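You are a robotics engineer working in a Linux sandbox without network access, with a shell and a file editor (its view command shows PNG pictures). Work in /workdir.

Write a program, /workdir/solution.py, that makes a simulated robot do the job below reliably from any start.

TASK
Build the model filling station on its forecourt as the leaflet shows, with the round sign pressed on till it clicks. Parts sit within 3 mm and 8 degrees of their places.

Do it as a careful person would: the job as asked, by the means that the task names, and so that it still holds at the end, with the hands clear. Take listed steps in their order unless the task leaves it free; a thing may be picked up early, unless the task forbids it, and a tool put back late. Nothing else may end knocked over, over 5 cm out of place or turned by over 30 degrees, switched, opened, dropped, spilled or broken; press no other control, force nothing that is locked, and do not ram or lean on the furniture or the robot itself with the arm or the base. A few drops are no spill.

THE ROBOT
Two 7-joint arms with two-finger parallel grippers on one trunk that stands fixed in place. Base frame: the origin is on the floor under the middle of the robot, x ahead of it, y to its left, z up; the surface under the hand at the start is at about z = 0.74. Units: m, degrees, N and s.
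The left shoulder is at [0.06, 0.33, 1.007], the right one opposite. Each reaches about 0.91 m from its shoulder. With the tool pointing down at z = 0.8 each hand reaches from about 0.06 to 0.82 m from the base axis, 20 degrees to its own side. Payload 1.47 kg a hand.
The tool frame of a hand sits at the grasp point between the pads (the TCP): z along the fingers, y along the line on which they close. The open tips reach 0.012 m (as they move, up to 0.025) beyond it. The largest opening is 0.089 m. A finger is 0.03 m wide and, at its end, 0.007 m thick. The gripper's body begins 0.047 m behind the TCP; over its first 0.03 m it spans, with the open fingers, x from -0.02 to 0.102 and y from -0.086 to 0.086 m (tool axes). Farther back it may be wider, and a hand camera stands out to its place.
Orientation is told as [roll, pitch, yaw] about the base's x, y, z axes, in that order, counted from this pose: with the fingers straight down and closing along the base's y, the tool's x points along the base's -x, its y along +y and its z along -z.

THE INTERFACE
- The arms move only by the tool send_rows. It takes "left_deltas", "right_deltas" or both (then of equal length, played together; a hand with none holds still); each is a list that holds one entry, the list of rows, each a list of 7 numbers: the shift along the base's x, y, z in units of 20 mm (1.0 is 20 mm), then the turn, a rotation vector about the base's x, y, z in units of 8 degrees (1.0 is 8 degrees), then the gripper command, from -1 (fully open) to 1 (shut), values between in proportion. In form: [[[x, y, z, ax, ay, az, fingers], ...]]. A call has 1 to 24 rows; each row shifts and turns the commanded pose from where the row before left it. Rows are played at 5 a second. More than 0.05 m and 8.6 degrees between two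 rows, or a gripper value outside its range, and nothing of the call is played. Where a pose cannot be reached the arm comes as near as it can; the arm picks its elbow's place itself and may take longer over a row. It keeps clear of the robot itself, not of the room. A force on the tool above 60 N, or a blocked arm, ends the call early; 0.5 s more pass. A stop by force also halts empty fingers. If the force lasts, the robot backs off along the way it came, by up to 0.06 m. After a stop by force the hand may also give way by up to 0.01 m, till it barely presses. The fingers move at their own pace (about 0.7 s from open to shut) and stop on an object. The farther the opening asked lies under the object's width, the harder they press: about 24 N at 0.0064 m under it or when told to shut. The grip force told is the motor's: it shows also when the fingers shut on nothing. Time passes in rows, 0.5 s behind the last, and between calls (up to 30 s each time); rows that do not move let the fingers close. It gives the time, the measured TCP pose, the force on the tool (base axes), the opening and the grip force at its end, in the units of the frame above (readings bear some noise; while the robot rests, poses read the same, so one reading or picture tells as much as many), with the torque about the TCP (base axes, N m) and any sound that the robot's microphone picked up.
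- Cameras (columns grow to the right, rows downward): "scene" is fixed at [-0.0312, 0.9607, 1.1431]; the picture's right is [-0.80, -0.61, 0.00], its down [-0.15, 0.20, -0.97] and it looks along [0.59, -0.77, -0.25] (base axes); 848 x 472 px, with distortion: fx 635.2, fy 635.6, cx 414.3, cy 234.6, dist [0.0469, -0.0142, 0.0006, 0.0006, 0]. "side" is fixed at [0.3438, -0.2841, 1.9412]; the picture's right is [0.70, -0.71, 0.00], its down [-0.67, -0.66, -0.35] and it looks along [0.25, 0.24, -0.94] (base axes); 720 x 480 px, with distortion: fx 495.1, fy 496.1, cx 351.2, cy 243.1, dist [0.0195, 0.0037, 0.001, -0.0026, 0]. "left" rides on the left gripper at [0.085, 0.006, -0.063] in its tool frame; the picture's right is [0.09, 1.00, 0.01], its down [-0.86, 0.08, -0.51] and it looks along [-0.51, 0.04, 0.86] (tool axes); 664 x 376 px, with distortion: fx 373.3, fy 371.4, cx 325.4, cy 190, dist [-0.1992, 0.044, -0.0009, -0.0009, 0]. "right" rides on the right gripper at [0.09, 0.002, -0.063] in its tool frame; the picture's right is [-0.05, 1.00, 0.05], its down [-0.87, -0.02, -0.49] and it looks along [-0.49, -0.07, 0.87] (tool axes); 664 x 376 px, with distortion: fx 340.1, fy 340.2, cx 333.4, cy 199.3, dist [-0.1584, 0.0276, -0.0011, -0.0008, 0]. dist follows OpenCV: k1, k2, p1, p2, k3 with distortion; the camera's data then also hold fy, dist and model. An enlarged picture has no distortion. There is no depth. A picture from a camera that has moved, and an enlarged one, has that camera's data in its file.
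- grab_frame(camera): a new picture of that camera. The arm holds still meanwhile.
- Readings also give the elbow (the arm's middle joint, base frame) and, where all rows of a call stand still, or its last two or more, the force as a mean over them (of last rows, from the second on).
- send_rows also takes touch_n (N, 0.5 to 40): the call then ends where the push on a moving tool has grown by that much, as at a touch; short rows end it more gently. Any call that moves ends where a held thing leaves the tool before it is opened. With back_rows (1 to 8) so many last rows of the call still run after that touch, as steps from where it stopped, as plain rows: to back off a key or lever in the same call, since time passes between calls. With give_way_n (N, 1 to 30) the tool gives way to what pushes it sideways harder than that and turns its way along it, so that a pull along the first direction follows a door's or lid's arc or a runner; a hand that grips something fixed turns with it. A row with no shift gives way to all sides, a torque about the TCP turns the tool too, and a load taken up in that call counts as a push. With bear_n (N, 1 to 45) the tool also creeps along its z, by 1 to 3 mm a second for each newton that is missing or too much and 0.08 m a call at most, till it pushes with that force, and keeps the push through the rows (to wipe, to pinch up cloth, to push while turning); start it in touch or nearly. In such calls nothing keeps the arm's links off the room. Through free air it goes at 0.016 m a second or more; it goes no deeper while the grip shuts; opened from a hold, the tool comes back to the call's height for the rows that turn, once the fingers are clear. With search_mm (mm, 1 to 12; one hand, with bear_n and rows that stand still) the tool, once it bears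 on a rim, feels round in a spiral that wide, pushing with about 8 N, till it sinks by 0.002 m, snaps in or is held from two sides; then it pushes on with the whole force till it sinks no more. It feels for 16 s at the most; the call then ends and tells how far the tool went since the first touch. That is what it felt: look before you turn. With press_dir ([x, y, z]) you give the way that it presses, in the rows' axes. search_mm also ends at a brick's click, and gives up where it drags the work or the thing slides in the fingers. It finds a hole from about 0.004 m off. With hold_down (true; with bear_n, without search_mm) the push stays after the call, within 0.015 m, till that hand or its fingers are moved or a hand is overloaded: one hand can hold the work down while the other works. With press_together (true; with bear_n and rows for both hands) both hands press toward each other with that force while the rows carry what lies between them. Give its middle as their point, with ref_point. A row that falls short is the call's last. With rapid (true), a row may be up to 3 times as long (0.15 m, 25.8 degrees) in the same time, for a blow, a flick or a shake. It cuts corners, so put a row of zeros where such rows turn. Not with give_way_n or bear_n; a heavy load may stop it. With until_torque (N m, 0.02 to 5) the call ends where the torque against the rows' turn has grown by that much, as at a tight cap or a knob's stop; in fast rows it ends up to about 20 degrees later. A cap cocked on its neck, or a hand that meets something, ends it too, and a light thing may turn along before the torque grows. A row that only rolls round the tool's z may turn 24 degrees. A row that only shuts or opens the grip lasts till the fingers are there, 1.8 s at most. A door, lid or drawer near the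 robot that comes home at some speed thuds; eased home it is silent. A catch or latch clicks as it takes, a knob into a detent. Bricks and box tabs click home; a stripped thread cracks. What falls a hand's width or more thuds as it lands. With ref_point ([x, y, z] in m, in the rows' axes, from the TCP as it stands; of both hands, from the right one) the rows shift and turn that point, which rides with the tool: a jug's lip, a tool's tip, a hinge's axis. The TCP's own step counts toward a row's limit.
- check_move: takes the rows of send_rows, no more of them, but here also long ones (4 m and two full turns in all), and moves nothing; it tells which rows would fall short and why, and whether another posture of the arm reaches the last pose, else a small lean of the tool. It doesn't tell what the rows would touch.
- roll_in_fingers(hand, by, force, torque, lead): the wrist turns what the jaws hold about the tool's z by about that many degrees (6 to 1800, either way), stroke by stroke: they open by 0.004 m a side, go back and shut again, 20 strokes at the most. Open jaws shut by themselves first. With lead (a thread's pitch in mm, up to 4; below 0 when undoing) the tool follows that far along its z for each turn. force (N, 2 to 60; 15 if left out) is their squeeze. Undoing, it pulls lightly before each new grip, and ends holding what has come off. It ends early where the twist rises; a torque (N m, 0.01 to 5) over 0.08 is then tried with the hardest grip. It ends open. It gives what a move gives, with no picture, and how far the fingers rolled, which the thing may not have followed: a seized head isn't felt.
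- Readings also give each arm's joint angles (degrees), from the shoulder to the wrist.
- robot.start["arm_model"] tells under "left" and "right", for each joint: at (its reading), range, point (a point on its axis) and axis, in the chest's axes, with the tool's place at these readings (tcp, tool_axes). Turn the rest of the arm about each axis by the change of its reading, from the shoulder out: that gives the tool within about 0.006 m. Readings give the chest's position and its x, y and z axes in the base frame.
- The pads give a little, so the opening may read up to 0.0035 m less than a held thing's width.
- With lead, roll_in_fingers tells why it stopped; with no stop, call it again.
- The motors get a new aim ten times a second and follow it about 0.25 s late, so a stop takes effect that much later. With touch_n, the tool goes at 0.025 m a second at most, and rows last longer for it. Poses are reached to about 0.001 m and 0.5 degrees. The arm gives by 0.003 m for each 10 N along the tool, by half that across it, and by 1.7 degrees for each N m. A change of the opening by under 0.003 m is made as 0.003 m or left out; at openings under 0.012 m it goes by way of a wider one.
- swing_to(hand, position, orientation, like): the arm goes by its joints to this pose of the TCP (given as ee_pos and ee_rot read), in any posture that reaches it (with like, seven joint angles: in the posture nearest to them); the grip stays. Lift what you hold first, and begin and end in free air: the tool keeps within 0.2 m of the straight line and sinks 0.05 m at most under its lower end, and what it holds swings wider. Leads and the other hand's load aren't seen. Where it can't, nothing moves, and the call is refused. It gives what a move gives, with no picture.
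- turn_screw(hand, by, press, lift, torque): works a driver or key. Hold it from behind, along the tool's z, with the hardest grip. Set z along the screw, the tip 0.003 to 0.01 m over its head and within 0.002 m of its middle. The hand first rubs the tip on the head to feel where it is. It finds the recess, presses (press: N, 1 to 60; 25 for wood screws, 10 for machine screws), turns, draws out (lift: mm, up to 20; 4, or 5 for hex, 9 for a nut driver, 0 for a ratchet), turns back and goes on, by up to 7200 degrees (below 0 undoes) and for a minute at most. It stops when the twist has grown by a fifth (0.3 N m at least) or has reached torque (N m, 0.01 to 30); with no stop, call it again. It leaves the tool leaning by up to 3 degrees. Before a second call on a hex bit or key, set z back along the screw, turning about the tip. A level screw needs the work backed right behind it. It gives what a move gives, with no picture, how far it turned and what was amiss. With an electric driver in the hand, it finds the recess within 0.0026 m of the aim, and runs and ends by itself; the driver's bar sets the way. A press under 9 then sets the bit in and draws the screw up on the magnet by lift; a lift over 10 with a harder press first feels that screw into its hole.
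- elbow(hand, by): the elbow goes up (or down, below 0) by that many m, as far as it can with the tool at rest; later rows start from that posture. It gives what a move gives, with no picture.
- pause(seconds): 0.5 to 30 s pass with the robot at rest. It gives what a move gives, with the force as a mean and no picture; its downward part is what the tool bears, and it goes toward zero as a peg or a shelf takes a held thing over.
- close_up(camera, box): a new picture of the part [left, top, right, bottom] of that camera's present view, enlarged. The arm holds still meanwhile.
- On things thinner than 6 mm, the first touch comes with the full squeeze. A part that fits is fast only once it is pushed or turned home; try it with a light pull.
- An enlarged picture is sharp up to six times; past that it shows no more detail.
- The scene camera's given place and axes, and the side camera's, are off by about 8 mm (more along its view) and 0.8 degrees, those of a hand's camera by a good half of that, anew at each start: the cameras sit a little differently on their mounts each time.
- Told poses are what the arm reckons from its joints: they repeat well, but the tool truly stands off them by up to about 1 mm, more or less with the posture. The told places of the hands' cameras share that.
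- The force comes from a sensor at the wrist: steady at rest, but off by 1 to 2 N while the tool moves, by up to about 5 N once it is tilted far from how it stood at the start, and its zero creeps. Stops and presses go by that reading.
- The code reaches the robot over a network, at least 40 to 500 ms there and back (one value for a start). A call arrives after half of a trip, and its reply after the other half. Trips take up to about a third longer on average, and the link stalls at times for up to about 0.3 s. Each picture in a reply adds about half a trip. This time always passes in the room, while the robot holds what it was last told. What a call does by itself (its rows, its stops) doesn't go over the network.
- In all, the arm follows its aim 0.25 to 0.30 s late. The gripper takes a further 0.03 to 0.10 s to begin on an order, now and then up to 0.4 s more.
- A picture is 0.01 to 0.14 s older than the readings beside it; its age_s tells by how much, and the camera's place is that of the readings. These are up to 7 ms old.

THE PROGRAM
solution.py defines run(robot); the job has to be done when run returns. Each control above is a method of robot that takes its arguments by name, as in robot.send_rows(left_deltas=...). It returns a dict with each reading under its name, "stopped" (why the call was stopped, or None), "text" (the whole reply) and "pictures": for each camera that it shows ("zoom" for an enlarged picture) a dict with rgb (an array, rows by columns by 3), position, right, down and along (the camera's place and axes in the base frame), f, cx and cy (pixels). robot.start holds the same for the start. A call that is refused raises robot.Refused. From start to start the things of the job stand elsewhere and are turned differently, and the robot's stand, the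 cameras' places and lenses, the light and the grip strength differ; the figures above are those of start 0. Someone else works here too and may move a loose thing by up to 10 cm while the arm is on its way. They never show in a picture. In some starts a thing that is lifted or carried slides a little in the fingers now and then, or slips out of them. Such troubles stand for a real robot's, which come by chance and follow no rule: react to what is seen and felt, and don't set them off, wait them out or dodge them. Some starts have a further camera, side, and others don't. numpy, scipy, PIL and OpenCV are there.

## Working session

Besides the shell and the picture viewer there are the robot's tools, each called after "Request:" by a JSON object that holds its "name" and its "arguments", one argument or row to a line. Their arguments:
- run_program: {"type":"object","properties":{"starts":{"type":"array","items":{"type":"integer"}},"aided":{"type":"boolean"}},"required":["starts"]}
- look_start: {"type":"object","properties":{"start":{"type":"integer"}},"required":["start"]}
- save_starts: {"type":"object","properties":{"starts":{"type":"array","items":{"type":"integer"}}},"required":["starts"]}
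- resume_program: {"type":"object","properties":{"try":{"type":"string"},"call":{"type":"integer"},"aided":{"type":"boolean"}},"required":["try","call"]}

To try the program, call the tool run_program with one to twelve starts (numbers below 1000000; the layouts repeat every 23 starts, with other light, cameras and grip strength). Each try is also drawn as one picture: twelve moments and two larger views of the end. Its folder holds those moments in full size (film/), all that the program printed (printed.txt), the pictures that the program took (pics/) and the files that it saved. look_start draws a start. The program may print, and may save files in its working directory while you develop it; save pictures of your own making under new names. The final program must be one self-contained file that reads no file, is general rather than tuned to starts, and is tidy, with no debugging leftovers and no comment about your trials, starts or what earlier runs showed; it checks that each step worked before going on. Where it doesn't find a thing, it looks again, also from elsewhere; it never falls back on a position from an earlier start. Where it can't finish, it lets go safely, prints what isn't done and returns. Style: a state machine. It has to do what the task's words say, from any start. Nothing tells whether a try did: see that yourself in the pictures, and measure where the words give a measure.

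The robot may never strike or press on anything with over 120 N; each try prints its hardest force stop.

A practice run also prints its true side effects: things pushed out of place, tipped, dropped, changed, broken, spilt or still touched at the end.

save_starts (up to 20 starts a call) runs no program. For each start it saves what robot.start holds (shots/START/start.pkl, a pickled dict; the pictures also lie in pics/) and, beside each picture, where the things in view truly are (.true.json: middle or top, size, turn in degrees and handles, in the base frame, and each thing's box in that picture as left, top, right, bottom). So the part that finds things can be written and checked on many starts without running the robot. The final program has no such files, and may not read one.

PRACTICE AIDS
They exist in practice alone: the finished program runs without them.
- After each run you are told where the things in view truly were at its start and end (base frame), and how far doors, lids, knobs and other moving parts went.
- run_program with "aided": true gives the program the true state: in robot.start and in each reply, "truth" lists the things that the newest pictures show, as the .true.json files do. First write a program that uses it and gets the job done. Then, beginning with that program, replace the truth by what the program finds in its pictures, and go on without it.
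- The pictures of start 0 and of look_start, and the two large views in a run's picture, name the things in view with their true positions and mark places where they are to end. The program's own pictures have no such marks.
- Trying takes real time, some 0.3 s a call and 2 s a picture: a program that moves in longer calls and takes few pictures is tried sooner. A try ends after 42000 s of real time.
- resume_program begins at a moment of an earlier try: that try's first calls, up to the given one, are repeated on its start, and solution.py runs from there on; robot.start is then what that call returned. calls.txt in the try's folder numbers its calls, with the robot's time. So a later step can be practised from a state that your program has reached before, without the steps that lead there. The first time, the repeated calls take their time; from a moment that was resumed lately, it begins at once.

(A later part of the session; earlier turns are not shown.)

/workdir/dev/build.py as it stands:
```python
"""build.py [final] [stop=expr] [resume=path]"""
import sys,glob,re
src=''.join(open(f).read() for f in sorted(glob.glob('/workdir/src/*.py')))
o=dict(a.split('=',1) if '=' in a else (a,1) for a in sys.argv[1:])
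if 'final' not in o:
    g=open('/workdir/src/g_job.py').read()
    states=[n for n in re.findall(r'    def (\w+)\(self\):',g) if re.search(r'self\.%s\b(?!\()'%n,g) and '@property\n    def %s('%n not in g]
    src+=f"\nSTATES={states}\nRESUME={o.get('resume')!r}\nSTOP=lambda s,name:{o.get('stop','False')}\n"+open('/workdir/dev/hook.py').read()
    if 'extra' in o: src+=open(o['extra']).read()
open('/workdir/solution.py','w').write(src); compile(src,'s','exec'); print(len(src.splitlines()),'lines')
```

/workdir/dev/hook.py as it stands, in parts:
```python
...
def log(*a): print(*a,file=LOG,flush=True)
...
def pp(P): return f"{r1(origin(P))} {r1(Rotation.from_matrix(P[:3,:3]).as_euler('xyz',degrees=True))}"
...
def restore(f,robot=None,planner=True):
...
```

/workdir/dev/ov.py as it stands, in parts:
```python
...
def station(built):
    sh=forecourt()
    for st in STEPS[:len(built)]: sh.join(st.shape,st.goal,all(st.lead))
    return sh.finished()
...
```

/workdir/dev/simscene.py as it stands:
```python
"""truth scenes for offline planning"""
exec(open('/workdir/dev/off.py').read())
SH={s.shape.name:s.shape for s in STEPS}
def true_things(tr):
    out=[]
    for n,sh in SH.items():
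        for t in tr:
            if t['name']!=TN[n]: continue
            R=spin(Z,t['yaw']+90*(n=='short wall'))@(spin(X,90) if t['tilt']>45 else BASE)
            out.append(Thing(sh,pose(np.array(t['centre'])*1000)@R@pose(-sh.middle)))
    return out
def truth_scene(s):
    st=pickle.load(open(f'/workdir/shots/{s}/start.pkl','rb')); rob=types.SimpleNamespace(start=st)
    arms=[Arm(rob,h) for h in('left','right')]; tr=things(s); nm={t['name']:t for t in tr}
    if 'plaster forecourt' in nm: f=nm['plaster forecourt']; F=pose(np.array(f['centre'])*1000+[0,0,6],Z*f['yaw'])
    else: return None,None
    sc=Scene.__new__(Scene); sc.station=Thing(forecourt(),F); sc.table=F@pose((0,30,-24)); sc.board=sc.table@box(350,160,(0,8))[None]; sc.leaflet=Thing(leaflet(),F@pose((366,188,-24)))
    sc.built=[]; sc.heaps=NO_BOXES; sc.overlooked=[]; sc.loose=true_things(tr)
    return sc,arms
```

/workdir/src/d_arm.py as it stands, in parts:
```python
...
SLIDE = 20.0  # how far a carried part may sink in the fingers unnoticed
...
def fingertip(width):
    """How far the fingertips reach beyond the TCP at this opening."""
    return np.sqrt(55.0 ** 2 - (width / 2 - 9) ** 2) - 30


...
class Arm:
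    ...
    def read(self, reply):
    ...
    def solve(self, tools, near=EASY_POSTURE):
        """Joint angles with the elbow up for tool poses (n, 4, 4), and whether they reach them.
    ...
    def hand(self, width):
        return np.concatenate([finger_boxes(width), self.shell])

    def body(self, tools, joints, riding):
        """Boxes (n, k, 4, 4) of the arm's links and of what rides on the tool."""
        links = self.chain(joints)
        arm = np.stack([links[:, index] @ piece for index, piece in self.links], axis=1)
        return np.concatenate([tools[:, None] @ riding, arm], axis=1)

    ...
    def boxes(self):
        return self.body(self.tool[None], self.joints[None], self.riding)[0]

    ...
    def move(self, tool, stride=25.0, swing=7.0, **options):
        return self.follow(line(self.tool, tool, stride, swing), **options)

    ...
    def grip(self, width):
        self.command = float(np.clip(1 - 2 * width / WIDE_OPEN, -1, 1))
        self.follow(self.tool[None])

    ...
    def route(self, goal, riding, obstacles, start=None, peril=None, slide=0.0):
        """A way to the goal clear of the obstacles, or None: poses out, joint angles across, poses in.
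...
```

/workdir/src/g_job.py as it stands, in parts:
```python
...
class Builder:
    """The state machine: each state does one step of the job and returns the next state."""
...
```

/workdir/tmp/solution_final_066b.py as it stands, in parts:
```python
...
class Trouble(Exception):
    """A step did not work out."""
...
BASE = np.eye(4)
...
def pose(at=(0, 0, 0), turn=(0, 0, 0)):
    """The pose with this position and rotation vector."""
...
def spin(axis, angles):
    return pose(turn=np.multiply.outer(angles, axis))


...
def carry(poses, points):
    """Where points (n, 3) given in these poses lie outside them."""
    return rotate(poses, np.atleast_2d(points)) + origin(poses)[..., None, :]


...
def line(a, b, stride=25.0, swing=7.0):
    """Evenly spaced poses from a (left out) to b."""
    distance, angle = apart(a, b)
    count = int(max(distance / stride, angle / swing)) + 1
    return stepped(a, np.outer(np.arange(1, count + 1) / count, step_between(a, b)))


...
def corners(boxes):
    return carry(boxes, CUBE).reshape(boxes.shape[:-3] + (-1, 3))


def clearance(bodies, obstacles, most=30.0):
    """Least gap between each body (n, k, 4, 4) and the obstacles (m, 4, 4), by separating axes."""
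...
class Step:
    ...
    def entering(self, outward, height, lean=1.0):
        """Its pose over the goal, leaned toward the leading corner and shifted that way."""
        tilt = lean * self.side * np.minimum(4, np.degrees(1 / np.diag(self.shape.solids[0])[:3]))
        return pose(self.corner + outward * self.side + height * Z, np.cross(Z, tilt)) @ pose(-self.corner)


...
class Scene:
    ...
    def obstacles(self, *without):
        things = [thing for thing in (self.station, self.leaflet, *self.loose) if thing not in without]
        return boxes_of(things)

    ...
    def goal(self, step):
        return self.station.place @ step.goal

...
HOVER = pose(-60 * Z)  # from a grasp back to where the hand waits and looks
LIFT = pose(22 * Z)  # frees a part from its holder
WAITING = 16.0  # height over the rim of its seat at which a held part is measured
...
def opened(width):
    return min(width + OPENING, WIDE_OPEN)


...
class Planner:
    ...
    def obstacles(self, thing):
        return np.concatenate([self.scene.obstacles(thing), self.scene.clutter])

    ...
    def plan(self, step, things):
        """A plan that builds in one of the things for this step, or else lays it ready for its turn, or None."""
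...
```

```bash
cd /workdir && awk '/== lift call 29[0-9]|== lift call 30[0-9]/{p=1} p{print; n++} n>75{exit}' runs/073_start1065/log.txt | cut -c1-190; for s in 1076 1070 1065 1075; do echo $s; grep -c "== missed" runs/073_start$s/log.txt; grep '!!' runs/073_start$s/log.txt | cut -c1-150; done
```

```text
== lift call 302 real 991
   #303 t615.1 send_rows r 11  off [-331.2, 132.1, 36.6] [-0.2, -0.1, -4.5] F [-0.4, 0.1, 0.3] w 8.2  
== bring call 303 real 995
   #304 t617.5 swing_to r 0  dj 2 dp 1.1 w 8.2  
   #305 t619.6 swing_to r 0  dj 2 dp 0.5 w 8.2  
   #306 t622.2 send_rows r 5 {'touch_n': 6} F [-0.2, -0.4, 0.1] w 8.2  
== aim call 306 real 1004
   picture 68 right
   #308 t624.9 swing_to l 0  dj 0 dp 1.0 w 18.0  
   #309 t626.6 swing_to l 0  dj 0 dp 0.4 w 18.0  
   picture 69 left
   locate forecourt [68] 0.79 [0.1, -0.3, 0.2] [0.0, -0.0, 0.0]
   locate forecourt [69] 0.83 [-0.6, 0.0, 0.1] [0.0, -0.0, 0.0]
   locate shop front [68, 69] 0.13 [-0.0, 0.5, -2.5] [0.1, -1.1, 0.3]
   locate shop front [68, 69] 0.39 [-0.2, 0.6, 10.8] [0.3, -1.8, 0.1]
   locate shop front [68, 69] 0.36 [-0.2, 0.6, 10.8] [0.3, -1.8, 0.1]
   locate shop front [68, 69] 0.14 [-7.4, 1.1, 26.7] [-0.6, 5.6, 0.9]
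   locate shop front [68, 69] 0.10 [-1.8, 0.5, -10.9] [-0.4, 15.0, 0.5]
   locate shop front [68, 69] 0.39 [-0.2, 0.6, 10.8] [0.4, 43.2, 0.4]
   locate shop front [68, 69] 0.39 [-0.2, 0.6, 10.8] [0.3, 28.2, 0.3]
   locate shop front [68, 69] 0.39 [-0.2, 0.6, 10.8] [0.3, 13.2, 0.2]
   locate shop front [68, 69] 0.39 [-0.2, 0.6, 10.8] [0.3, -1.8, 0.1]
   locate shop front [68, 69] 0.27 [-1.9, 0.6, 10.7] [0.3, -16.8, 0.1]
   locate shop front [68, 69] 0.13 [-2.7, 0.6, 9.3] [0.4, -28.0, 0.0]
   locate shop front [68, 69] 0.10 [-6.0, 0.5, 6.1] [-0.1, -31.0, 0.3]
   locate shop front [68, 69] 0.06 [-0.3, 0.1, -5.0] [-0.3, -9.1, 0.5]
   locate shop front [68, 69] 0.06 [-0.5, 0.7, 1.0] [-1.1, 3.6, 0.5]
   reconcile [0.0, 0.0, 0.0] [0.0, -0.0, -0.0] [0.0, 0.0, 0.0] [0.0, -0.0, -0.0]
== bring call 310 real 1014
   #311 t631.3 swing_to l 0  dj 0 dp 0.5 w 18.0  
   #312 t633.0 swing_to l 0  dj 1 dp 0.7 w 18.0  
   #313 t636.1 send_rows r 5 {'touch_n': 6} F [-0.2, -0.4, 0.2] w 8.2  
   #314 t637.5 swing_to r 0  dj 3 dp 0.8 w 8.2  
   #315 t639.9 send_rows r 4 {'touch_n': 6} F [-0.2, -0.5, 0.3] w 8.2  
== aim call 315 real 1030
   picture 70 right
   #317 t642.6 swing_to l 0  dj 0 dp 0.8 w 18.0  
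   #318 t644.5 swing_to l 0  dj 0 dp 0.3 w 18.0  
   picture 71 left
   locate forecourt [70] 0.76 [-0.2, -0.1, -0.0] [-0.0, 0.0, -0.0]
   locate forecourt [71] 0.82 [-0.6, 0.7, -0.0] [0.0, -0.0, 0.0]
   locate shop front [70, 71] 0.39 [-0.6, -0.3, 1.2] [-0.1, 0.0, 0.0]
   locate shop front [70, 71] 0.39 [-0.6, -0.2, 1.2] [-0.1, 0.0, -0.0]
   locate shop front [70, 71] 0.29 [-0.6, -0.2, 1.2] [-0.1, 0.0, -0.0]
   locate shop front [70, 71] 0.05 [-0.1, 0.1, 10.3] [-0.5, 20.4, 0.2]
   locate shop front [70, 71] 0.05 [0.7, 0.2, 10.7] [-0.5, 7.1, 0.1]
   locate shop front [70, 71] 0.06 [-0.3, 0.4, 13.2] [-0.0, -6.8, 0.2]
   locate shop front [70, 71] 0.39 [-0.6, -0.2, 1.2] [-0.1, 30.0, -0.0]
   locate shop front [70, 71] 0.39 [-0.6, -0.2, 1.2] [-0.1, 15.0, -0.0]
   locate shop front [70, 71] 0.39 [-0.6, -0.2, 1.2] [-0.1, 0.0, -0.0]
   locate shop front [70, 71] 0.39 [-0.6, -0.2, 1.2] [-0.1, -15.0, 0.0]
   locate shop front [70, 71] 0.39 [-0.6, -0.2, 1.2] [-0.1, -30.0, 0.0]
   locate shop front [70, 71] 0.07 [-11.9, 0.7, -5.2] [0.4, 2.6, 0.6]
   locate shop front [70, 71] 0.07 [-9.3, 0.3, 20.0] [0.8, -0.7, -0.5]
   locate shop front [70, 71] 0.03 [-4.2, -0.3, 11.6] [-0.5, -8.9, 0.3]
   reconcile [0.0, 0.0, 0.0] [-0.0, 0.0, -0.0] [0.0, -0.0, 0.0] [-0.0, -0.0, 0.0]
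== lean_in call 319 real 1039
   #320 t648.6 send_rows r 4 {'touch_n': 6} off [5.9, -7.1, 11.8] [4.2, 1.2, -0.0] F [-0.1, 0.6, 0.4] w 8.2  
   #321 t652.2 send_rows r 8 {'touch_n': 2.5} off [-2.5, 1.3, 12.0] [3.9, 1.2, -0.1] F [-0.4, -1.4, 0.7] w 8.2 stopped in row 8 (right hand): the force on the tool changed by as much as was 
   #322 t655.0 send_rows r 8 {'touch_n': 2} off [-1.8, 1.5, 8.8] [4.0, 1.1, -0.1] F [0.0, -0.7, 1.7] w 8.2 stopped in row 8 (right hand): the force on the tool changed by as much as was aske
   #323 t658.6 send_rows r 13 {'bear_n': 3, 'give_way_n': 2} off [-0.2, 0.1, 3.7] [4.3, 1.5, -0.0] F [-1.6, 1.0, 1.4] w 8.2  
   #324 t660.2 send_rows r 4  off [-0.4, -0.3, 4.3] [-0.4, -0.0, -0.0] F [-0.6, 0.5, 0.0] w 8.2  
== seat call 324 real 1064
   #325 t663.0 send_rows r 8 {'touch_n': 3.5} off [-0.0, -0.3, -0.2] [-0.4, -0.0, -0.0] F [-0.2, 0.3, 1.4] w 8.2 stopped in row 8 (right hand): the force on the tool changed by as much as wa
== let_go call 325 real 1069
   #326 t664.1 send_rows r 1  off [0.1, -0.1, -0.4] [-0.3, -0.0, -0.0] F [-0.2, 0.3, 0.9] w 18.0  
   #327 t667.5 send_rows r 13  F [-0.4, -0.2, 0.9] w 18.0  
== check call 327 real 1075
   picture 72 right
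   picture 73 left
   locate forecourt [72] 0.73 [-0.3, 0.4, -0.1] [-0.0, 0.0, 0.0]
   locate forecourt [73] 0.74 [-0.4, 0.6, -0.1] [0.0, -0.0, 0.0]
   locate shop front [72, 73] 0.65 [0.5, -0.2, -0.0] [-0.1, -0.3, -0.0]
   locate shop front [72, 73] 0.55 [2.0, 0.0, -0.0] [-0.4, -2.4, -0.0]
== choose call 329 real 1078
   #330 t670.8 swing_to l 0  dj 0 dp 0.5 w 18.0  
1076
0
!! Trouble('stopped in row 6 (right hand): the held thing left the tool; the commanded pose is now the measured one')
1070
0
!! Trouble('stopped in row 7 (right hand): the held thing left the tool; the commanded pose is now the measured one')
!! Trouble('stopped (right hand): the held thing left the tool; the commanded pose is now the measured one')
1065
3
1075
0
```

```bash
cd /workdir && grep -n "== missed" runs/073_start1065/log.txt; n=$(grep -n "== missed" runs/073_start1065/log.txt | head -1 | cut -d: -f1); sed -n "$((n-45)),$((n+75))p" runs/073_start1065/log.txt | cut -c1-170
```

```text
297:== missed call 197 real 726
321:== missed call 212 real 765
343:== missed call 225 real 803
== bring call 167 real 656
   #168 t357.0 send_rows r 4 {'touch_n': 6} F [0.4, -0.7, -0.2] w 8.2  
   #169 t358.9 swing_to r 0  dj 1 dp 0.7 w 8.2  
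   #170 t360.9 swing_to r 0  dj 1 dp 0.2 w 8.2  
   #171 t362.9 swing_to r 0  dj 2 dp 0.4 w 8.2  
   #172 t364.8 swing_to r 0  dj 2 dp 0.6 w 8.2  
   #173 t366.7 swing_to r 0  dj 1 dp 0.1 w 8.2  
   #174 t369.1 send_rows r 4 {'touch_n': 6} F [0.6, -0.4, 0.0] w 8.2  
== aim call 174 real 673
   picture 46 right
   #176 t371.8 swing_to l 0  dj 5 dp 0.7 w 88.7  
   #177 t373.5 swing_to l 0  dj 3 dp 0.7 w 88.7  
   picture 47 left
   locate forecourt [46] 0.51 [0.0, 0.8, 0.0] [0.0, -0.0, 0.0]
   locate forecourt [47] 0.81 [0.7, 0.3, 0.2] [-0.1, -0.0, 0.0]
   locate long wall [46, 47] 0.58 [1.1, 0.7, 6.8] [-0.1, -2.1, -0.1]
   locate long wall [46, 47] 0.58 [1.2, 0.7, 7.0] [-0.1, -2.2, -0.1]
   reconcile [-0.0, 0.0, 0.0] [-0.0, -0.0, -0.0] [0.0, 0.0, 0.1] [-0.0, -0.1, -0.0]
== bring call 178 real 681
   #179 t376.2 swing_to l 0  dj 4 dp 0.7 w 88.7  
   #180 t378.0 swing_to l 0  dj 1 dp 0.4 w 88.7  
   #181 t380.5 send_rows r 4 {'touch_n': 6} F [0.5, -0.2, -0.2] w 8.2  
   #182 t381.8 swing_to r 0  dj 2 dp 0.4 w 8.2  
   #183 t384.1 send_rows r 4 {'touch_n': 6} F [0.5, -0.2, 0.0] w 8.2  
== aim call 183 real 691
   picture 48 right
   #185 t387.4 swing_to l 0  dj 5 dp 0.5 w 88.7  
   #186 t389.0 swing_to l 0  dj 1 dp 0.5 w 88.7  
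   picture 49 left
   locate forecourt [48] 0.52 [0.1, -0.1, -0.1] [0.0, -0.0, 0.0]
   locate forecourt [49] 0.80 [0.9, -0.2, 0.9] [-0.1, -0.1, 0.0]
   locate long wall [48, 49] 0.56 [0.1, 0.1, 0.7] [-0.1, 0.1, -0.0]
   locate long wall [48, 49] 0.55 [0.2, 0.1, 0.8] [-0.1, 0.0, -0.1]
   reconcile [0.0, 0.0, -0.0] [0.0, -0.0, -0.0] [0.1, 0.0, 0.1] [-0.0, -0.0, -0.0]
== lean_in call 187 real 698
   #188 t391.6 send_rows r 4 {'touch_n': 6} off [6.4, 5.5, 12.6] [-3.9, 1.1, -0.1] F [-0.5, -0.1, 0.2] w 8.2  
   #189 t393.8 send_rows r 7 {'touch_n': 2.5} off [-1.5, -0.9, 12.2] [-4.2, 0.9, -0.1] F [0.2, 0.1, -0.1] w 8.2  
   #190 t394.8 send_rows r 1  off [-1.4, -0.7, 12.3] [-4.2, 0.9, -0.1] F [0.2, 0.1, 0.0] w 8.2  
   #191 t395.8 send_rows r 1  off [-1.5, -2.4, 13.4] [-4.2, 0.9, -0.1] F [-0.0, 0.3, -0.2] w 8.2  
   #192 t396.8 send_rows r 1  off [-1.5, -0.8, 12.1] [-4.2, 0.9, -0.1] F [-0.1, -0.4, 0.2] w 8.2  
   #193 t397.8 send_rows r 1  off [-1.0, -1.7, 13.0] [-4.2, 0.9, -0.1] F [-0.5, -0.2, 0.4] w 8.2  
   #194 t400.1 send_rows r 9 {'touch_n': 2} off [-0.5, -2.1, 9.1] [-4.2, 0.8, -0.1] F [-0.4, -0.1, 1.6] w 8.2 stopped in row 8 (right hand): the force on the tool changed
   #195 t403.5 send_rows r 13 {'bear_n': 3, 'give_way_n': 2} off [-1.7, 1.1, 7.8] [-4.2, 1.2, -0.2] F [-0.6, -0.8, 1.0] w 8.2  
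   #196 t406.9 send_rows r 13 {'bear_n': 3, 'give_way_n': 2} off [-1.4, 1.4, 8.5] [-4.1, 1.4, -0.2] F [-1.7, -1.0, 1.9] w 8.2  
   #197 t410.4 send_rows r 13 {'bear_n': 3, 'give_way_n': 2} off [-0.3, 2.3, 9.0] [-4.0, 1.1, -0.1] F [-0.5, -0.4, 0.3] w 8.2  
== missed call 197 real 726
   #198 t412.4 send_rows r 6  off [-1.1, 2.5, 25.2] [-4.0, 1.2, -0.1] F [-0.2, -0.0, 0.0] w 8.2  
   #199 t414.0 send_rows r 4  off [10.0, 10.2, 25.7] [-4.0, 1.2, -0.1] F [-0.0, -0.4, -0.1] w 8.2  
== retry call 199 real 730
== aim call 199 real 730
   picture 50 right
   #201 t416.7 swing_to l 0  dj 1 dp 0.4 w 88.7  
   picture 51 left
   locate forecourt [50] 0.60 [0.3, 0.2, -0.0] [0.0, -0.0, -0.0]
   locate forecourt [51] 0.77 [0.3, -0.1, 0.2] [-0.0, -0.0, -0.0]
   locate long wall [50, 51] 0.58 [-0.2, -0.4, -0.3] [0.1, 0.0, -0.0]
   locate long wall [50, 51] 0.58 [-0.3, -0.4, -0.3] [0.1, 0.0, -0.0]
   reconcile [-0.0, 0.0, 0.0] [0.0, -0.0, -0.0] [-0.0, -0.0, -0.0] [0.0, -0.0, 0.0]
== lean_in call 202 real 736
   #203 t419.2 send_rows r 4 {'touch_n': 6} off [6.6, 5.4, 13.0] [-3.8, 0.9, -0.1] F [-0.2, -0.0, 0.0] w 8.2  
   #204 t421.6 send_rows r 8 {'touch_n': 2.5} off [-2.0, -1.2, 12.1] [-3.8, 0.9, 0.5] F [-0.3, 0.1, 0.1] w 8.2  
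   #205 t422.6 send_rows r 1  off [-2.1, -1.4, 12.1] [-3.8, 0.9, 0.5] F [-0.0, 0.2, 0.1] w 8.2  
   #206 t423.7 send_rows r 1  off [-1.1, -2.4, 13.5] [-3.8, 0.9, 0.5] F [0.0, -0.2, 0.0] w 8.2  
   #207 t424.7 send_rows r 1  off [-2.3, -1.6, 11.7] [-3.8, 0.9, 0.5] F [-0.2, -0.2, 0.4] w 8.2  
   #208 t425.7 send_rows r 1  off [-2.2, -1.6, 12.4] [-3.8, 0.9, 0.5] F [-0.1, 0.1, 0.3] w 8.2  
   #209 t428.2 send_rows r 8 {'touch_n': 2} off [-1.9, -2.0, 8.9] [-3.9, 0.8, 0.4] F [-0.5, -0.3, 0.8] w 8.2 stopped in row 8 (right hand): the force on the tool changed 
   #210 t431.6 send_rows r 13 {'bear_n': 3, 'give_way_n': 2} off [-1.1, -0.5, 8.9] [-4.1, 1.1, 0.2] F [-3.0, -0.7, 3.1] w 8.2  
   #211 t435.1 send_rows r 13 {'bear_n': 3, 'give_way_n': 2} off [-0.2, 1.9, 9.3] [-3.8, 0.8, 0.5] F [0.0, 1.0, 2.7] w 8.2  
   #212 t438.5 send_rows r 13 {'bear_n': 3, 'give_way_n': 2} off [2.6, 2.3, 9.1] [-3.9, 0.9, 0.4] F [-0.3, -0.0, 1.2] w 8.2  
== missed call 212 real 765
   #213 t440.4 send_rows r 6  off [2.1, 2.3, 25.1] [-3.9, 1.0, 0.3] F [-0.2, -0.0, -0.1] w 8.2  
   #214 t441.9 send_rows r 3  off [10.5, 10.2, 26.5] [-4.0, 1.0, 0.4] F [0.2, -0.5, -0.1] w 8.2  
== retry call 214 real 769
== aim call 214 real 769
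   picture 52 right
   #216 t443.8 swing_to l 0  dj 1 dp 0.7 w 88.7  
   picture 53 left
   locate forecourt [52] 0.52 [-0.1, 0.0, -0.1] [-0.0, -0.0, 0.0]
   locate forecourt [53] 0.76 [-0.0, -0.1, 0.3] [-0.0, -0.0, 0.0]
   locate long wall [52, 53] 0.57 [0.1, 0.1, -0.1] [-0.2, -0.1, 0.0]
   locate long wall [52, 53] 0.58 [0.1, 0.1, -0.1] [-0.2, -0.1, 0.0]
   reconcile [0.0, -0.0, -0.0] [-0.0, -0.0, 0.0] [0.0, -0.0, 0.0] [-0.0, 0.0, 0.0]
== lean_in call 217 real 774
   #218 t446.4 send_rows r 4 {'touch_n': 6} off [5.2, 6.3, 12.1] [-4.1, 1.2, -0.2] F [0.0, -0.2, 0.4] w 8.2  
   #219 t448.8 send_rows r 8 {'touch_n': 2.5} off [-2.2, -4.0, 12.1] [-4.1, 1.2, -0.2] F [-0.0, -0.4, 0.2] w 8.2  
   #220 t449.8 send_rows r 1  off [-2.3, -2.1, 13.0] [-4.1, 1.2, -0.2] F [-0.2, -0.4, 0.2] w 8.2  
   #221 t450.8 send_rows r 1  off [-2.4, -2.1, 12.5] [-4.1, 1.2, -0.2] F [-0.2, -0.4, 0.1] w 8.2  
   #222 t453.1 send_rows r 8 {'touch_n': 2} off [-2.3, -2.3, 9.2] [-4.1, 1.2, -0.2] F [-0.1, -0.3, 1.1] w 8.2 stopped in row 8 (right hand): the force on the tool changed
   #223 t456.6 send_rows r 13 {'bear_n': 3, 'give_way_n': 2} off [-1.1, 0.6, 9.0] [-4.1, 1.3, -0.2] F [-2.4, -0.6, 3.1] w 8.2  
   #224 t460.0 send_rows r 13 {'bear_n': 3, 'give_way_n': 2} off [-0.5, 1.7, 9.3] [-4.1, 1.2, -0.3] F [-2.0, -0.8, 3.1] w 8.2  
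   #225 t463.4 send_rows r 13 {'bear_n': 3, 'give_way_n': 2} off [0.9, 2.5, 9.4] [-4.0, 0.9, -0.1] F [0.7, 0.7, 2.8] w 8.2  
== missed call 225 real 803
   #226 t465.4 send_rows r 6  off [0.3, 2.7, 25.6] [-4.0, 0.9, -0.1] F [-0.4, -0.3, -0.1] w 8.2  
   #227 t467.0 send_rows r 4  off [10.2, 9.5, 25.4] [-4.0, 0.9, -0.1] F [-0.2, -0.2, 0.0] w 8.2  
== retry call 227 real 808
== bring call 227 real 808
   #228 t469.9 swing_to l 0  dj 5 dp 0.9 w 88.7  
   #229 t472.4 swing_to l 0  dj 1 dp 0.5 w 88.7  
   #230 t474.9 send_rows r 4 {'touch_n': 6} F [0.2, -0.2, 0.1] w 8.2  
   #231 t476.3 swing_to r 0  dj 1 dp 0.5 w 8.2  
   #232 t478.7 send_rows r 4 {'touch_n': 6} F [0.3, -0.3, 0.4] w 8.2  
== aim call 232 real 824
   picture 54 right
   #234 t482.4 swing_to l 0  dj 1 dp 1.1 w 88.7  
   picture 55 left
   locate long wall [54, 55] 0.62 [0.2, 0.1, 0.3] [0.3, 0.1, 0.0]
   locate long wall [54, 55] 0.62 [0.2, 0.1, 0.3] [0.3, 0.1, 0.0]
   reconcile [0.0, 0.0, -0.2] [-0.0, 0.0, 0.0]
== lower call 235 real 831
   #236 t485.7 send_rows r 9 {'touch_n': 4} off [-0.5, 0.9, 2.6] [0.4, 0.1, 0.4] F [-0.3, -0.2, 0.0] w 8.2  
   #237 t486.7 send_rows r 1  off [-0.3, -0.6, 2.4] [0.4, 0.1, 0.4] F [0.0, 0.0, 0.3] w 8.2  
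   #238 t487.7 send_rows r 1  off [0.5, 0.0, 3.5] [0.4, 0.0, 0.5] F [0.0, -0.2, 0.0] w 8.2  
   #239 t488.7 send_rows r 1  off [-0.1, 0.9, 3.3] [0.4, 0.0, 0.4] F [-0.1, -0.3, 0.1] w 8.2  
   #240 t489.7 send_rows r 1  off [-0.2, -0.4, 2.7] [0.4, 0.0, 0.4] F [-0.1, -0.3, 0.4] w 8.2  
== seat call 240 real 840
   #241 t491.7 send_rows r 15 {'touch_n': 3.5} off [-0.5, -0.2, -0.3] [0.4, 0.4, 0.4] F [-0.2, -0.1, 1.0] w 8.2 stopped in row 6 (right hand): the force on the tool chang
== let_go call 241 real 843
   #242 t492.9 send_rows r 1  off [-0.2, -0.7, -0.3] [0.0, 0.1, 0.3] F [-0.4, -0.3, 0.9] w 18.0  
   #243 t496.1 send_rows r 12  F [0.5, 0.0, 1.1] w 18.0  
== choose call 243 real 849
   #244 t499.1 swing_to l 0  dj 1 dp 1.2 w 88.7  
```

```bash
cd /workdir && cat > dev/x_slide.py <<'EOF'

# practice bench: the part sits lower in the fingers than the program believes
_lift=Builder.lift; SL=dict(rng=None)
def lift(s):
    arm=s.plan.arm
    if SL['rng'] is None: SL['rng']=np.random.default_rng(int(abs(s.scene.station.place[0,3])*1000))
    rng=SL['rng']
    if s.tries.get(s.scene.due,9)==1 and rng.random()<0.8:
        T=arm.tool
        top=corners(s.plan.thing.boxes)[:,2].max(); low=carry(T,fingertip(arm.width)*Z)[0,2]
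        d=min(22,rng.uniform(.35,.62)*(top-low)); a=rng.uniform(-5,5)
        log('   SLIDE',s.plan.thing.shape.name,round(d,1),'of',round(top-low,1),round(a,1))
        P=pose((fingertip(arm.width)-6)*Z)
        arm.grip(arm.width+7); arm.move(pose(d*Z)@T@P@spin(Y,a)@inv(P),4); arm.grip(0)
        log('   ',arm.width)
        if not arm.move(pose(SLIDE*Z)@LIFT@T,4): raise Trouble(arm.stopped)
        return s.bring
    return _lift(s)
Builder.lift=lift
EOF
python3 dev/build.py "stop=s.setbacks>12 or max(s.tries.values())>7" extra=dev/x_slide.py
```

```text
2500 lines
```

Request:
{"name": "run_program", "arguments": {
  "starts": [2420,2421,2422,2424],
  "aided": true
}}

```text
start 2420: the program ran to its end; ended at 1858 s after 941 calls; force stops 0; side effects: none; picture: runs/074_start2420/film.png
truly, at the start (base frame, m): shop front middle [0.67, 0.26, 0.79], turned 97.0 degrees; long shop wall middle [0.774, 0.272, 0.79], turned 97.0 degrees; short shop wall middle [0.717, 0.306, 0.79], turned -173.0 degrees; short shop wall middle [0.727, 0.226, 0.79], turned -173.0 degrees; shop roof middle [0.584, 0.227, 0.762], turned -45.0 degrees; red fuel pump middle [0.738, -0.281, 0.782], turned -89.0 degrees; green fuel pump middle [0.706, -0.189, 0.782], turned 21.0 degrees; canopy column middle [0.801, -0.178, 0.803], turned 7.0 degrees; canopy column middle [0.805, -0.257, 0.803], turned 81.0 degrees; station canopy middle [0.6, -0.276, 0.758], turned 82.0 degrees; sign pole middle [0.833, -0.307, 0.802], turned 93.0 degrees; model taxi middle [0.462, 0.193, 0.765], turned 121.0 degrees; round sign middle [0.701, -0.256, 0.759], turned 161.0 degrees; plaster forecourt middle [0.651, -0.006, 0.762], turned -83.0 degrees
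truly, at the end (base frame, m): shop front middle [0.697, -0.084, 0.796], turned -83.0 degrees; long shop wall middle [0.741, -0.078, 0.796], turned 97.0 degrees; short shop wall middle [0.725, -0.132, 0.796], turned -84.0 degrees; short shop wall middle [0.714, -0.031, 0.796], turned -83.0 degrees; shop roof middle [0.719, -0.082, 0.84], turned 97.0 degrees; red fuel pump middle [0.633, 0.052, 0.794], turned -83.0 degrees; green fuel pump middle [0.637, 0.012, 0.794], turned 96.0 degrees; canopy column middle [0.628, 0.092, 0.809], turned 97.0 degrees; canopy column middle [0.642, -0.027, 0.809], turned -173.0 degrees; station canopy middle [0.634, 0.033, 0.86], turned -83.0 degrees; sign pole middle [0.604, -0.131, 0.806], turned -83.0 degrees; model taxi middle [0.581, 0.026, 0.783], turned -83.0 degrees; round sign middle [0.604, -0.131, 0.877], turned 97.0 degrees
aim: the short wall is not to be seen in the hand
bring: stopped in row 10 (right hand): the force on the tool changed by as much as was asked; the commanded pose now lies on the row's line, as far along as the tool got
bring: stopped in row 8 (right hand): the force on the tool changed by as much as was asked; the commanded pose now lies on the row's line, as far along as the tool got
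The filling station is built.
goals shop fr 697,-84,796; long wa 740,-78,796; short w 712,-30,796; short w 724,-132,796; roof 718,-81,839; red pum 632,52,794; green p 637,12,794; column 627,92,809; column 642,-28,809; canopy 635,32,860; pole 604,-131,806; taxi 581,26,784; sign 604,-131,876; F [651.2, -6.4, 768.3]
robot 1857 s real 2524 s calls 941 pics 190 MB 706

start 2421: the program ran to its end; ended at 1750 s after 864 calls; force stops 0; side effects: none; picture: runs/074_start2421/film.png
truly, at the start (base frame, m): shop front middle [0.748, 0.317, 0.796], turned 87.0 degrees; long shop wall middle [0.65, 0.323, 0.796], turned 91.0 degrees; short shop wall middle [0.687, 0.371, 0.796], turned -167.0 degrees; short shop wall middle [0.702, 0.295, 0.796], turned 169.0 degrees; shop roof middle [0.592, 0.306, 0.767], turned -98.0 degrees; red fuel pump middle [0.683, -0.197, 0.787], turned -2.0 degrees; green fuel pump middle [0.689, -0.152, 0.787], turned -25.0 degrees; canopy column middle [0.781, -0.154, 0.808], turned -75.0 degrees; canopy column middle [0.805, -0.193, 0.808], turned 93.0 degrees; station canopy middle [0.569, -0.218, 0.764], turned 120.0 degrees; sign pole middle [0.786, -0.237, 0.808], turned 80.0 degrees; model taxi middle [0.424, 0.284, 0.767], turned 70.0 degrees; round sign middle [0.686, -0.272, 0.764], turned -85.0 degrees
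truly, at the end (base frame, m): shop front middle [0.682, -0.02, 0.802], turned -85.0 degrees; long shop wall middle [0.726, -0.016, 0.802], turned -85.0 degrees; short shop wall middle [0.709, -0.069, 0.802], turned -85.0 degrees; short shop wall middle [0.701, 0.033, 0.802], turned -85.0 degrees; shop roof middle [0.705, -0.018, 0.845], turned -85.0 degrees; red fuel pump middle [0.623, 0.118, 0.799], turned 94.0 degrees; green fuel pump middle [0.626, 0.078, 0.799], turned 95.0 degrees; canopy column middle [0.619, 0.158, 0.814], turned -85.0 degrees; canopy column middle [0.63, 0.038, 0.814], turned -175.0 degrees; station canopy middle [0.625, 0.097, 0.866], turned 95.0 degrees; sign pole middle [0.588, -0.063, 0.812], turned 95.0 degrees; model taxi middle [0.571, 0.094, 0.788], turned -85.0 degrees; round sign middle [0.588, -0.063, 0.882], turned 96.0 degrees
aim: there is no place to set the short wall down
aim: there is no place to set the short wall down
aim: there is no place to set the short wall down
retry: there is no place to set the short wall down
retry: there is no place to set the short wall down
retry: there is no place to set the short wall down
bring: stopped in row 4 (right hand): the force on the tool changed by as much as was asked; the commanded pose now lies on the row's line, as far along as the tool got
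bring: stopped in row 4 (right hand): the force on the tool changed by as much as was asked; the commanded pose now lies on the row's line, as far along as the tool got
aim: the sign has slipped out
The filling station is built.
goals shop fr 683,-20,802; long wa 726,-16,802; short w 700,33,802; short w 709,-69,802; roof 705,-18,845; red pum 623,118,799; green p 626,78,799; column 620,157,814; column 630,38,814; canopy 625,98,866; pole 588,-64,812; taxi 571,93,790; sign 588,-64,882; F [640.0, 58.7, 773.8]
robot 1750 s real 2525 s calls 864 pics 186 MB 714

start 2422: the program ran to its end; ended at 1479 s after 802 calls; force stops 0; side effects: none; picture: runs/074_start2422/film.png
truly, at the start (base frame, m): shop front middle [0.457, -0.324, 0.792], turned 77.0 degrees; long shop wall middle [0.577, -0.356, 0.792], turned 82.0 degrees; short shop wall middle [0.519, -0.388, 0.792], turned -8.0 degrees; short shop wall middle [0.51, -0.291, 0.792], turned -13.0 degrees; shop roof middle [0.663, -0.368, 0.763], turned 94.0 degrees; red fuel pump middle [0.634, 0.103, 0.783], turned 122.0 degrees; green fuel pump middle [0.661, 0.185, 0.783], turned 72.0 degrees; canopy column middle [0.552, 0.125, 0.804], turned -98.0 degrees; canopy column middle [0.585, 0.181, 0.804], turned 117.0 degrees; station canopy middle [0.765, 0.104, 0.76], turned 141.0 degrees; sign pole middle [0.568, 0.234, 0.804], turned -98.0 degrees; model taxi middle [0.748, -0.44, 0.767], turned 123.0 degrees; round sign middle [0.612, 0.218, 0.76], turned -114.0 degrees; model filling station leaflet middle [0.435, 0.299, 0.878], turned 82.0 degrees; club t-shirt middle [0.366, -0.093, 0.783], its own corners (two of the hem, then the upper outer ends) [[0.384, -0.014, 0.748],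 [0.39, -0.096, 0.747], [0.268, -0.098, 0.749], [0.441, -0.045, 0.75]], the middle of its top edge [0.302, -0.178, 0.747], 17% lying open; blue project board middle [0.635, -0.1, 0.756], turned 82.0 degrees
truly, at the end (base frame, m): shop front middle [0.641, -0.017, 0.798], turned 82.0 degrees; long shop wall middle [0.597, -0.01, 0.798], turned 82.0 degrees; short shop wall middle [0.626, 0.037, 0.798], turned -98.0 degrees; short shop wall middle [0.611, -0.064, 0.798], turned 82.0 degrees; shop roof middle [0.62, -0.012, 0.841], turned -98.0 degrees; red fuel pump middle [0.667, -0.165, 0.795], turned 82.0 degrees; green fuel pump middle [0.674, -0.125, 0.795], turned 82.0 degrees; canopy column middle [0.662, -0.204, 0.81], turned 172.0 degrees; canopy column middle [0.679, -0.085, 0.81], turned 172.0 degrees; station canopy middle [0.671, -0.145, 0.862], turned 82.0 degrees; sign pole middle [0.743, 0.004, 0.808], turned -98.0 degrees; model taxi middle [0.724, -0.152, 0.784], turned 82.0 degrees; round sign middle [0.743, 0.004, 0.878], turned 81.0 degrees; model filling station leaflet middle [0.435, 0.299, 0.878], turned 82.0 degrees
bring: stopped in row 8 (right hand): the force on the tool changed by as much as was asked; the commanded pose now lies on the row's line, as far along as the tool got
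bring: stopped in row 5 (left hand): the force on the tool changed by as much as was asked; the commanded pose now lies on the row's line, as far along as the tool got
The filling station is built.
goals shop fr 642,-16,798; long wa 598,-10,798; short w 612,-63,798; short w 627,37,798; roof 620,-13,841; red pum 668,-164,795; green p 674,-124,795; column 662,-203,810; column 680,-85,810; canopy 671,-144,862; pole 744,5,807; taxi 724,-152,786; sign 744,5,878; F [665.1, -102.6, 769.7]
robot 1479 s real 2112 s calls 802 pics 168 MB 709

start 2424: the program ran to its end; ended at 1517 s after 789 calls; force stops 0; side effects: none; picture: runs/074_start2424/film.png
truly, at the start (base frame, m): shop front middle [0.518, -0.218, 0.78], turned 85.0 degrees; long shop wall middle [0.588, -0.205, 0.78], turned 86.0 degrees; short shop wall middle [0.549, -0.252, 0.78], turned -8.0 degrees; short shop wall middle [0.56, -0.173, 0.78], turned -8.0 degrees; shop roof middle [0.667, -0.24, 0.751], turned -115.0 degrees; red fuel pump middle [0.709, 0.313, 0.771], turned 95.0 degrees; green fuel pump middle [0.668, 0.239, 0.771], turned 141.0 degrees; canopy column middle [0.583, 0.238, 0.792], turned -106.0 degrees; canopy column middle [0.588, 0.316, 0.792], turned -99.0 degrees; station canopy middle [0.846, 0.253, 0.748], turned 0.0 degrees; sign pole middle [0.622, 0.376, 0.792], turned -117.0 degrees; model taxi middle [0.756, -0.291, 0.758], turned -102.0 degrees; round sign middle [0.664, 0.387, 0.747], turned 30.0 degrees; model filling station leaflet middle [0.462, 0.435, 0.867], turned 82.0 degrees
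truly, at the end (base frame, m): shop front middle [0.669, 0.118, 0.786], turned 82.0 degrees; long shop wall middle [0.625, 0.125, 0.786], turned -98.0 degrees; short shop wall middle [0.64, 0.071, 0.786], turned 83.0 degrees; short shop wall middle [0.654, 0.172, 0.786], turned 82.0 degrees; shop roof middle [0.648, 0.121, 0.829], turned 82.0 degrees; red fuel pump middle [0.697, -0.029, 0.783], turned 81.0 degrees; green fuel pump middle [0.703, 0.011, 0.783], turned 82.0 degrees; canopy column middle [0.708, 0.05, 0.798], turned -8.0 degrees; canopy column middle [0.692, -0.069, 0.798], turned -98.0 degrees; station canopy middle [0.7, -0.01, 0.85], turned -98.0 degrees; sign pole middle [0.771, 0.141, 0.796], turned 82.0 degrees; model taxi middle [0.754, -0.016, 0.772], turned 82.0 degrees; round sign middle [0.771, 0.141, 0.866], turned 82.0 degrees; model filling station leaflet middle [0.462, 0.435, 0.867], turned 82.0 degrees
bring: stopped in row 4 (left hand): the force on the tool changed by as much as was asked; the commanded pose now lies on the row's line, as far along as the tool got
bring: stopped in row 4 (left hand): the force on the tool changed by as much as was asked; the commanded pose now lies on the row's line, as far along as the tool got
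take: the taxi is not between the fingers
The filling station is built.
goals shop fr 669,118,786; long wa 625,124,786; short w 640,71,786; short w 654,172,786; roof 647,121,829; red pum 697,-29,783; green p 703,11,783; column 692,-69,798; column 708,50,798; canopy 700,-9,850; pole 771,141,796; taxi 754,-16,774; sign 771,141,866; F [693.5, 32.1, 757.9]
robot 1517 s real 2110 s calls 789 pics 171 MB 722
```

```bash
cd /workdir && for s in 2420 2421 2422 2424; do echo "-- $s"; grep -E "SLIDE|!!|== missed" runs/074_start$s/log.txt | cut -c1-70 | tr '\n' ';' | sed 's/   SLIDE//g; s/Trouble//g'; echo; done; n=$(grep -n "no place to set" runs/074_start2421/log.txt | head -1 | cut -d: -f1); sed -n "$((n-40)),$((n+100))p" runs/074_start2421/log.txt | grep -v "swing_to\|picture\|forecourt" | awk '!/locate/ || $(NF-6)>0.3' | cut -c1-150
```

```text
-- 2420
 short wall 13.1 of 31.3 -4.8; short wall 14.4 of 25.1 2.8;!! ('the short wall is not to be seen in the hand');== missed call 225 real 692; shop front 13.3 of 25.8 -4.6;== missed call 332 real 969;== missed call 338 real 981;== missed call 344 real 995; roof 4.3 of 7.1 1.2; green pump 14.4 of 29.7 4.9; column 22 of 43.5 3.7;!! ("stopped in row 10 (right hand): the force on the tool chan; column 21.7 of 35.6 -2.3;!! ("stopped in row 8 (right hand): the force on the tool chang; canopy 4.0 of 6.8 -1.1; pole 7.0 of 19.5 3.3; taxi 13.6 of 29.2 -1.9;
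-- 2421
 short wall 16.1 of 33.0 2.1; short wall 16.3 of 31.7 1.7;!! ('there is no place to set the short wall down');!! ('there is no place to set the short wall down');!! ('there is no place to set the short wall down');!! ('there is no place to set the short wall down');!! ('there is no place to set the short wall down');!! ('there is no place to set the short wall down'); long wall 6.6 of 16.6 3.3; roof 3.3 of 9.5 -3.2; red pump 18.6 of 35.0 -4.5; green pump 17.0 of 34.8 4.8; column 11.7 of 28.8 0.1; column 11.2 of 28.7 4.4; canopy 2.3 of 6.0 -3.0; pole 22 of 58.6 -3.2;!! ("stopped in row 4 (right hand): the force on the tool chang;!! ("stopped in row 4 (right hand): the force on the tool chang; sign 3.7 of 8.3 -5.0;!! ('the sign has slipped out'); taxi 5.1 of 12.3 -0.0;
-- 2422
 short wall 19.0 of 33.2 -1.5; short wall 14.4 of 32.0 3.3; shop front 17.9 of 32.8 2.5; red pump 15.6 of 25.9 -4.9; green pump 8.3 of 15.5 2.3; column 22 of 53.3 -0.3;!! ("stopped in row 8 (right hand): the force on the tool chang; column 18.4 of 41.6 -4.9; canopy -1.0 of -2.6 3.8; pole 2.0 of 3.7 -4.9;== missed call 618 real 1676; sign 5.0 of 10.7 4.9;!! ("stopped in row 5 (left hand): the force on the tool change; taxi 14.2 of 26.8 1.2;
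-- 2424
 short wall 18.0 of 35.4 4.1; long wall 17.1 of 34.6 -1.2; shop front 14.0 of 34.4 -2.2; roof 4.1 of 9.9 4.9; red pump 22 of 36.1 0.8;!! ("stopped in row 4 (left hand): the force on the tool change; green pump 7.8 of 17.0 1.5; column 15.7 of 32.2 -2.6; canopy 2.4 of 4.1 4.1; pole 22 of 43.9 3.5;!! ("stopped in row 4 (left hand): the force on the tool change; sign 2.1 of 3.6 -1.2;!! ('the taxi is not between the fingers');
   #145 t283.9 send_rows l 4 {'touch_n': 6} F [-0.6, -0.1, 0.4] w 19.7  
   locate short wall [39] 0.52 [-0.9, 0.8, 0.0] [-0.0, -0.0, -0.2]
== take call 146 real 525
   #147 t285.2 send_rows l 1  F [-0.6, -0.1, 0.4] w 19.7  
   #148 t288.9 send_rows l 15 {'touch_n': 4} F [-0.5, 0.1, 0.5] w 19.7  
   #149 t290.1 send_rows l 1  F [-0.5, 0.0, 0.3] w 9.1  
   SLIDE short wall 16.3 of 31.7 1.7
   #150 t291.2 send_rows l 1  F [-0.5, -0.1, 0.3] w 16.1  
   #151 t292.9 send_rows l 5  F [-0.7, 0.0, 0.3] w 16.1  
   #152 t294.0 send_rows l 1  F [-0.6, -0.2, 0.2] w 9.6  
    9.6
   #153 t296.1 send_rows l 7  F [-0.6, 0.2, -0.4] w 9.6  
== bring call 153 real 538
   #154 t299.1 send_rows l 4 {'touch_n': 6} F [-0.5, 0.0, -0.1] w 9.6  
   #157 t309.6 send_rows l 10 {'touch_n': 6} F [-0.2, -0.4, 0.0] w 9.6  
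== aim call 157 real 554
   locate short wall [40, 41] 0.31 [0.0, -0.8, 4.5] [-0.5, 22.8, -0.4]
   locate short wall [40, 41] 0.33 [-0.5, -0.8, 5.7] [-0.5, 9.2, -0.5]
   locate short wall [40, 41] 0.50 [-5.9, -0.5, 12.7] [-0.3, -1.7, -0.4]
   locate short wall [40, 41] 0.31 [-2.6, -0.7, -1.7] [-0.3, -12.9, 0.0]
   reconcile [0.0, -0.0, 0.0] [-0.0, 0.0, 0.0] [0.1, -0.0, 0.1] [-0.0, -0.1, -0.1]
!! Trouble('there is no place to set the short wall down')
== recover call 160 real 574
   #161 t328.7 send_rows l 1  off [-2.7, -10.2, 12.7] [3.5, 2.0, 0.5] F [-0.5, -0.2, 0.1] w 9.6  
== retry call 161 real 590
== aim call 161 real 590
   locate short wall [42, 43] 0.52 [0.1, 0.1, -0.0] [0.1, -0.1, -0.1]
   locate short wall [42, 43] 0.52 [0.1, 0.1, -0.0] [0.1, -0.1, -0.1]
   reconcile [0.0, -0.0, 0.0] [-0.0, -0.0, 0.0] [0.0, 0.0, 0.0] [-0.0, -0.0, -0.0]
!! Trouble('there is no place to set the short wall down')
== recover call 164 real 607
   #165 t344.6 send_rows l 1  off [-2.7, -10.3, 12.7] [3.6, 2.1, 0.8] F [-0.4, -0.3, 0.2] w 9.6  
== retry call 165 real 621
== aim call 165 real 621
   locate short wall [44, 45] 0.54 [-0.2, -0.1, 0.0] [0.2, 0.1, 0.0]
   locate short wall [44, 45] 0.54 [-0.2, -0.1, 0.0] [0.2, 0.1, 0.0]
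   reconcile [0.0, 0.0, -0.0] [-0.0, 0.0, 0.0] [0.0, -0.0, 0.0] [-0.0, -0.0, -0.0]
!! Trouble('there is no place to set the short wall down')
== recover call 168 real 639
   #169 t361.6 send_rows l 1  off [-2.7, -10.0, 12.6] [3.7, 2.1, 0.8] F [-0.5, -0.2, 0.1] w 9.6  
== retry call 169 real 653
!! Trouble('there is no place to set the short wall down')
== recover call 169 real 667
   #170 t376.3 send_rows l 1  off [-2.7, -10.0, 12.6] [3.7, 2.1, 0.8] F [-0.4, -0.3, 0.1] w 9.6  
== retry call 170 real 679
!! Trouble('there is no place to set the short wall down')
== recover call 170 real 694
   #171 t391.8 send_rows l 1  off [-2.7, -10.0, 12.6] [3.7, 2.1, 0.8] F [-0.3, -0.3, 0.1] w 9.6  
== retry call 171 real 711
!! Trouble('there is no place to set the short wall down')
== recover call 171 real 725
   #172 t406.9 send_rows l 1  off [-2.7, -10.0, 12.6] [3.7, 2.1, 0.8] F [-0.3, -0.3, 0.0] w 9.6  
== retry call 172 real 741
== set_down call 172 real 741
   #173 t408.2 send_rows l 21 {'touch_n': 3.5} off [-2.5, -10.4, 11.6] [3.7, 2.1, 0.8] F [-0.2, -0.2, 0.3] w 9.6 stopped in row 3 (left hand): the for
   #174 t409.3 send_rows l 1  off [-2.5, -10.4, 11.6] [3.7, 2.1, 0.8] F [-0.4, -0.1, 0.4] w 19.7  
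== recover call 174 real 744
== survey call 177 real 753
   review 16s missing ['short wall'] 
     taxi 0.89 [423.8, 282.5, 752.1] [0.7, 0.4, 70.8] 
     roof 0.83 [592.0, 305.9, 758.8] [-0.5, -0.5, 81.6] 
     canopy 0.77 [569.6, -217.9, 757.1] [0.7, 0.0, 120.0] 
     shop front 0.73 [748.0, 317.1, 758.6] [0.0, -0.1, 87.7] 
     green pump 0.64 [688.3, -151.4, 758.3] [1.3, -0.2, 154.3] 
     long wall 0.59 [650.1, 322.9, 758.7] [-0.1, -0.1, 90.7] 
     red pump 0.52 [683.1, -197.2, 758.7] [-1.5, -0.0, -5.6] 
     column 0.49 [780.9, -153.1, 759.4] [-0.3, -0.4, 15.1] 
     sign 0.42 [713.2, -266.4, 766.3] [91.7, 0.3, -86.0]
   review 35s missing [] 
     taxi 0.88 [423.9, 282.4, 752.3] [0.7, 0.5, 70.8] 
     roof 0.84 [592.2, 305.8, 759.0] [-0.7, -0.8, 81.6] 
     canopy 0.77 [569.5, -218.0, 757.1] [0.8, -0.0, 120.0] 
     shop front 0.74 [748.0, 317.2, 758.7] [0.0, -0.1, 87.7] 
     short wall 0.84 [707.2, -74.7, 777.9] [88.8, 0.4, -171.7] 
     green pump 0.65 [688.3, -151.5, 758.3] [1.5, -0.2, 154.4] 
     long wall 0.59 [650.1, 322.9, 758.8] [-0.1, -0.2, 90.7] 
     red pump 0.52 [683.1, -197.8, 758.7] [-2.3, -0.1, -5.9] 
     column 0.49 [780.9, -153.1, 759.4] [-0.3, -0.4, 15.1] 
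     sign 0.43 [713.2, -266.4, 766.3] [91.6, -0.0, -85.7]
   offsets [0.1, -0.8, -0.3]
   cal ['[-0.8, -4.1, 3.0] [0.0, 0.3, 0.2]', '[-2.8, -4.9, -10.8] [-0.1, 0.3, -0.3]'] [639.9, 59.3, 774.2] [0.0, 0.0, -85.2] leaflet [365.9, 191.9, -2
== choose call 195 real 845
```

```bash
cd /workdir && cat dev/st.py && export OMP_NUM_THREADS=1 && cat > tmp/t1.py <<'EOF'
exec(open('/workdir/dev/st.py').read())
name,B=restore('/workdir/runs/074_start2421/st/161.pkl')
p=B.plan; arm=p.arm; P=B.planner; step=p.step; goal=B.scene.goal(step); grasp=p.grasp
print(arm.side,arm.joints,pp(arm.tool),pp(grasp),p.width)
obst=np.concatenate([P.obstacles(p.thing),B.scene.floor]); shut=arm.hand(p.width)
tools = goal @ np.array([step.entering(10, step.depth + WAITING), step.entering(0, step.depth), BASE]) @ grasp
loaded = np.concatenate([shut, inv(grasp) @ step.shape.solids])
j,r=arm.solve(tools); print(j,r,clearance(arm.body(tools,j,shut),obst))
t2=line(tools[-1] @ HOVER, tools[-1], 12); j,r=arm.solve(t2); print(r,clearance(arm.body(t2,j,arm.hand(opened(p.width))),obst))
print(arm.route(tools[0], loaded, obst, start=arm.tool) is not None, arm.route(arm.home, loaded, obst, start=arm.tool) is not None,arm.route(tools[0], loaded, obst, start=arm.home) is not None)
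print(clearance(arm.boxes[:,None],obst).round(1))
EOF
python3 tmp/t1.py
```

```text
"""state(run,start,call) -> name, Builder (offline)"""
import sys,os,glob,re,time
sys.path.insert(0,'/workdir/dev')
exec(open('/workdir/dev/simscene.py').read())
_h=open('/workdir/dev/hook.py').read()
exec(_h[_h.index('def unflat'):_h.index('for _n in STATES')])
def state(run,start,call): return restore(f'/workdir/runs/{run:03d}_start{start}/st/{call}.pkl')
left [ 36.6  68.8   0.7  31.9 -17.9  67.8  46.3] [710.7 -84.2 858.4] [-175.8  -19.7    3.6] [ 0.9 -0.8 81.7] [-179.5  -21.8   -0.5] 9.6
[[ 37.21122083  64.87587433   0.          37.62885812 -19.39873019  64.90853522  47.26980402]
 [ 36.40223174  61.44027218   0.          46.38609125 -20.1714747   59.63728762  48.47358297]
 [ 34.91170491  56.89938034   0.          56.74550665 -18.14597656  50.87621944  48.99161738]] [ True  True  True] [30. 30. 30.]
[ True  True  True  True  True] [30. 30. 30. 30. 30.]
False False True
[30.  30.  30.  30.  30.  30.  30.  30.  30.  30.  30.  30.  30.  30.  30.  30.  30.   2.1 30.  30.  30. ]
```

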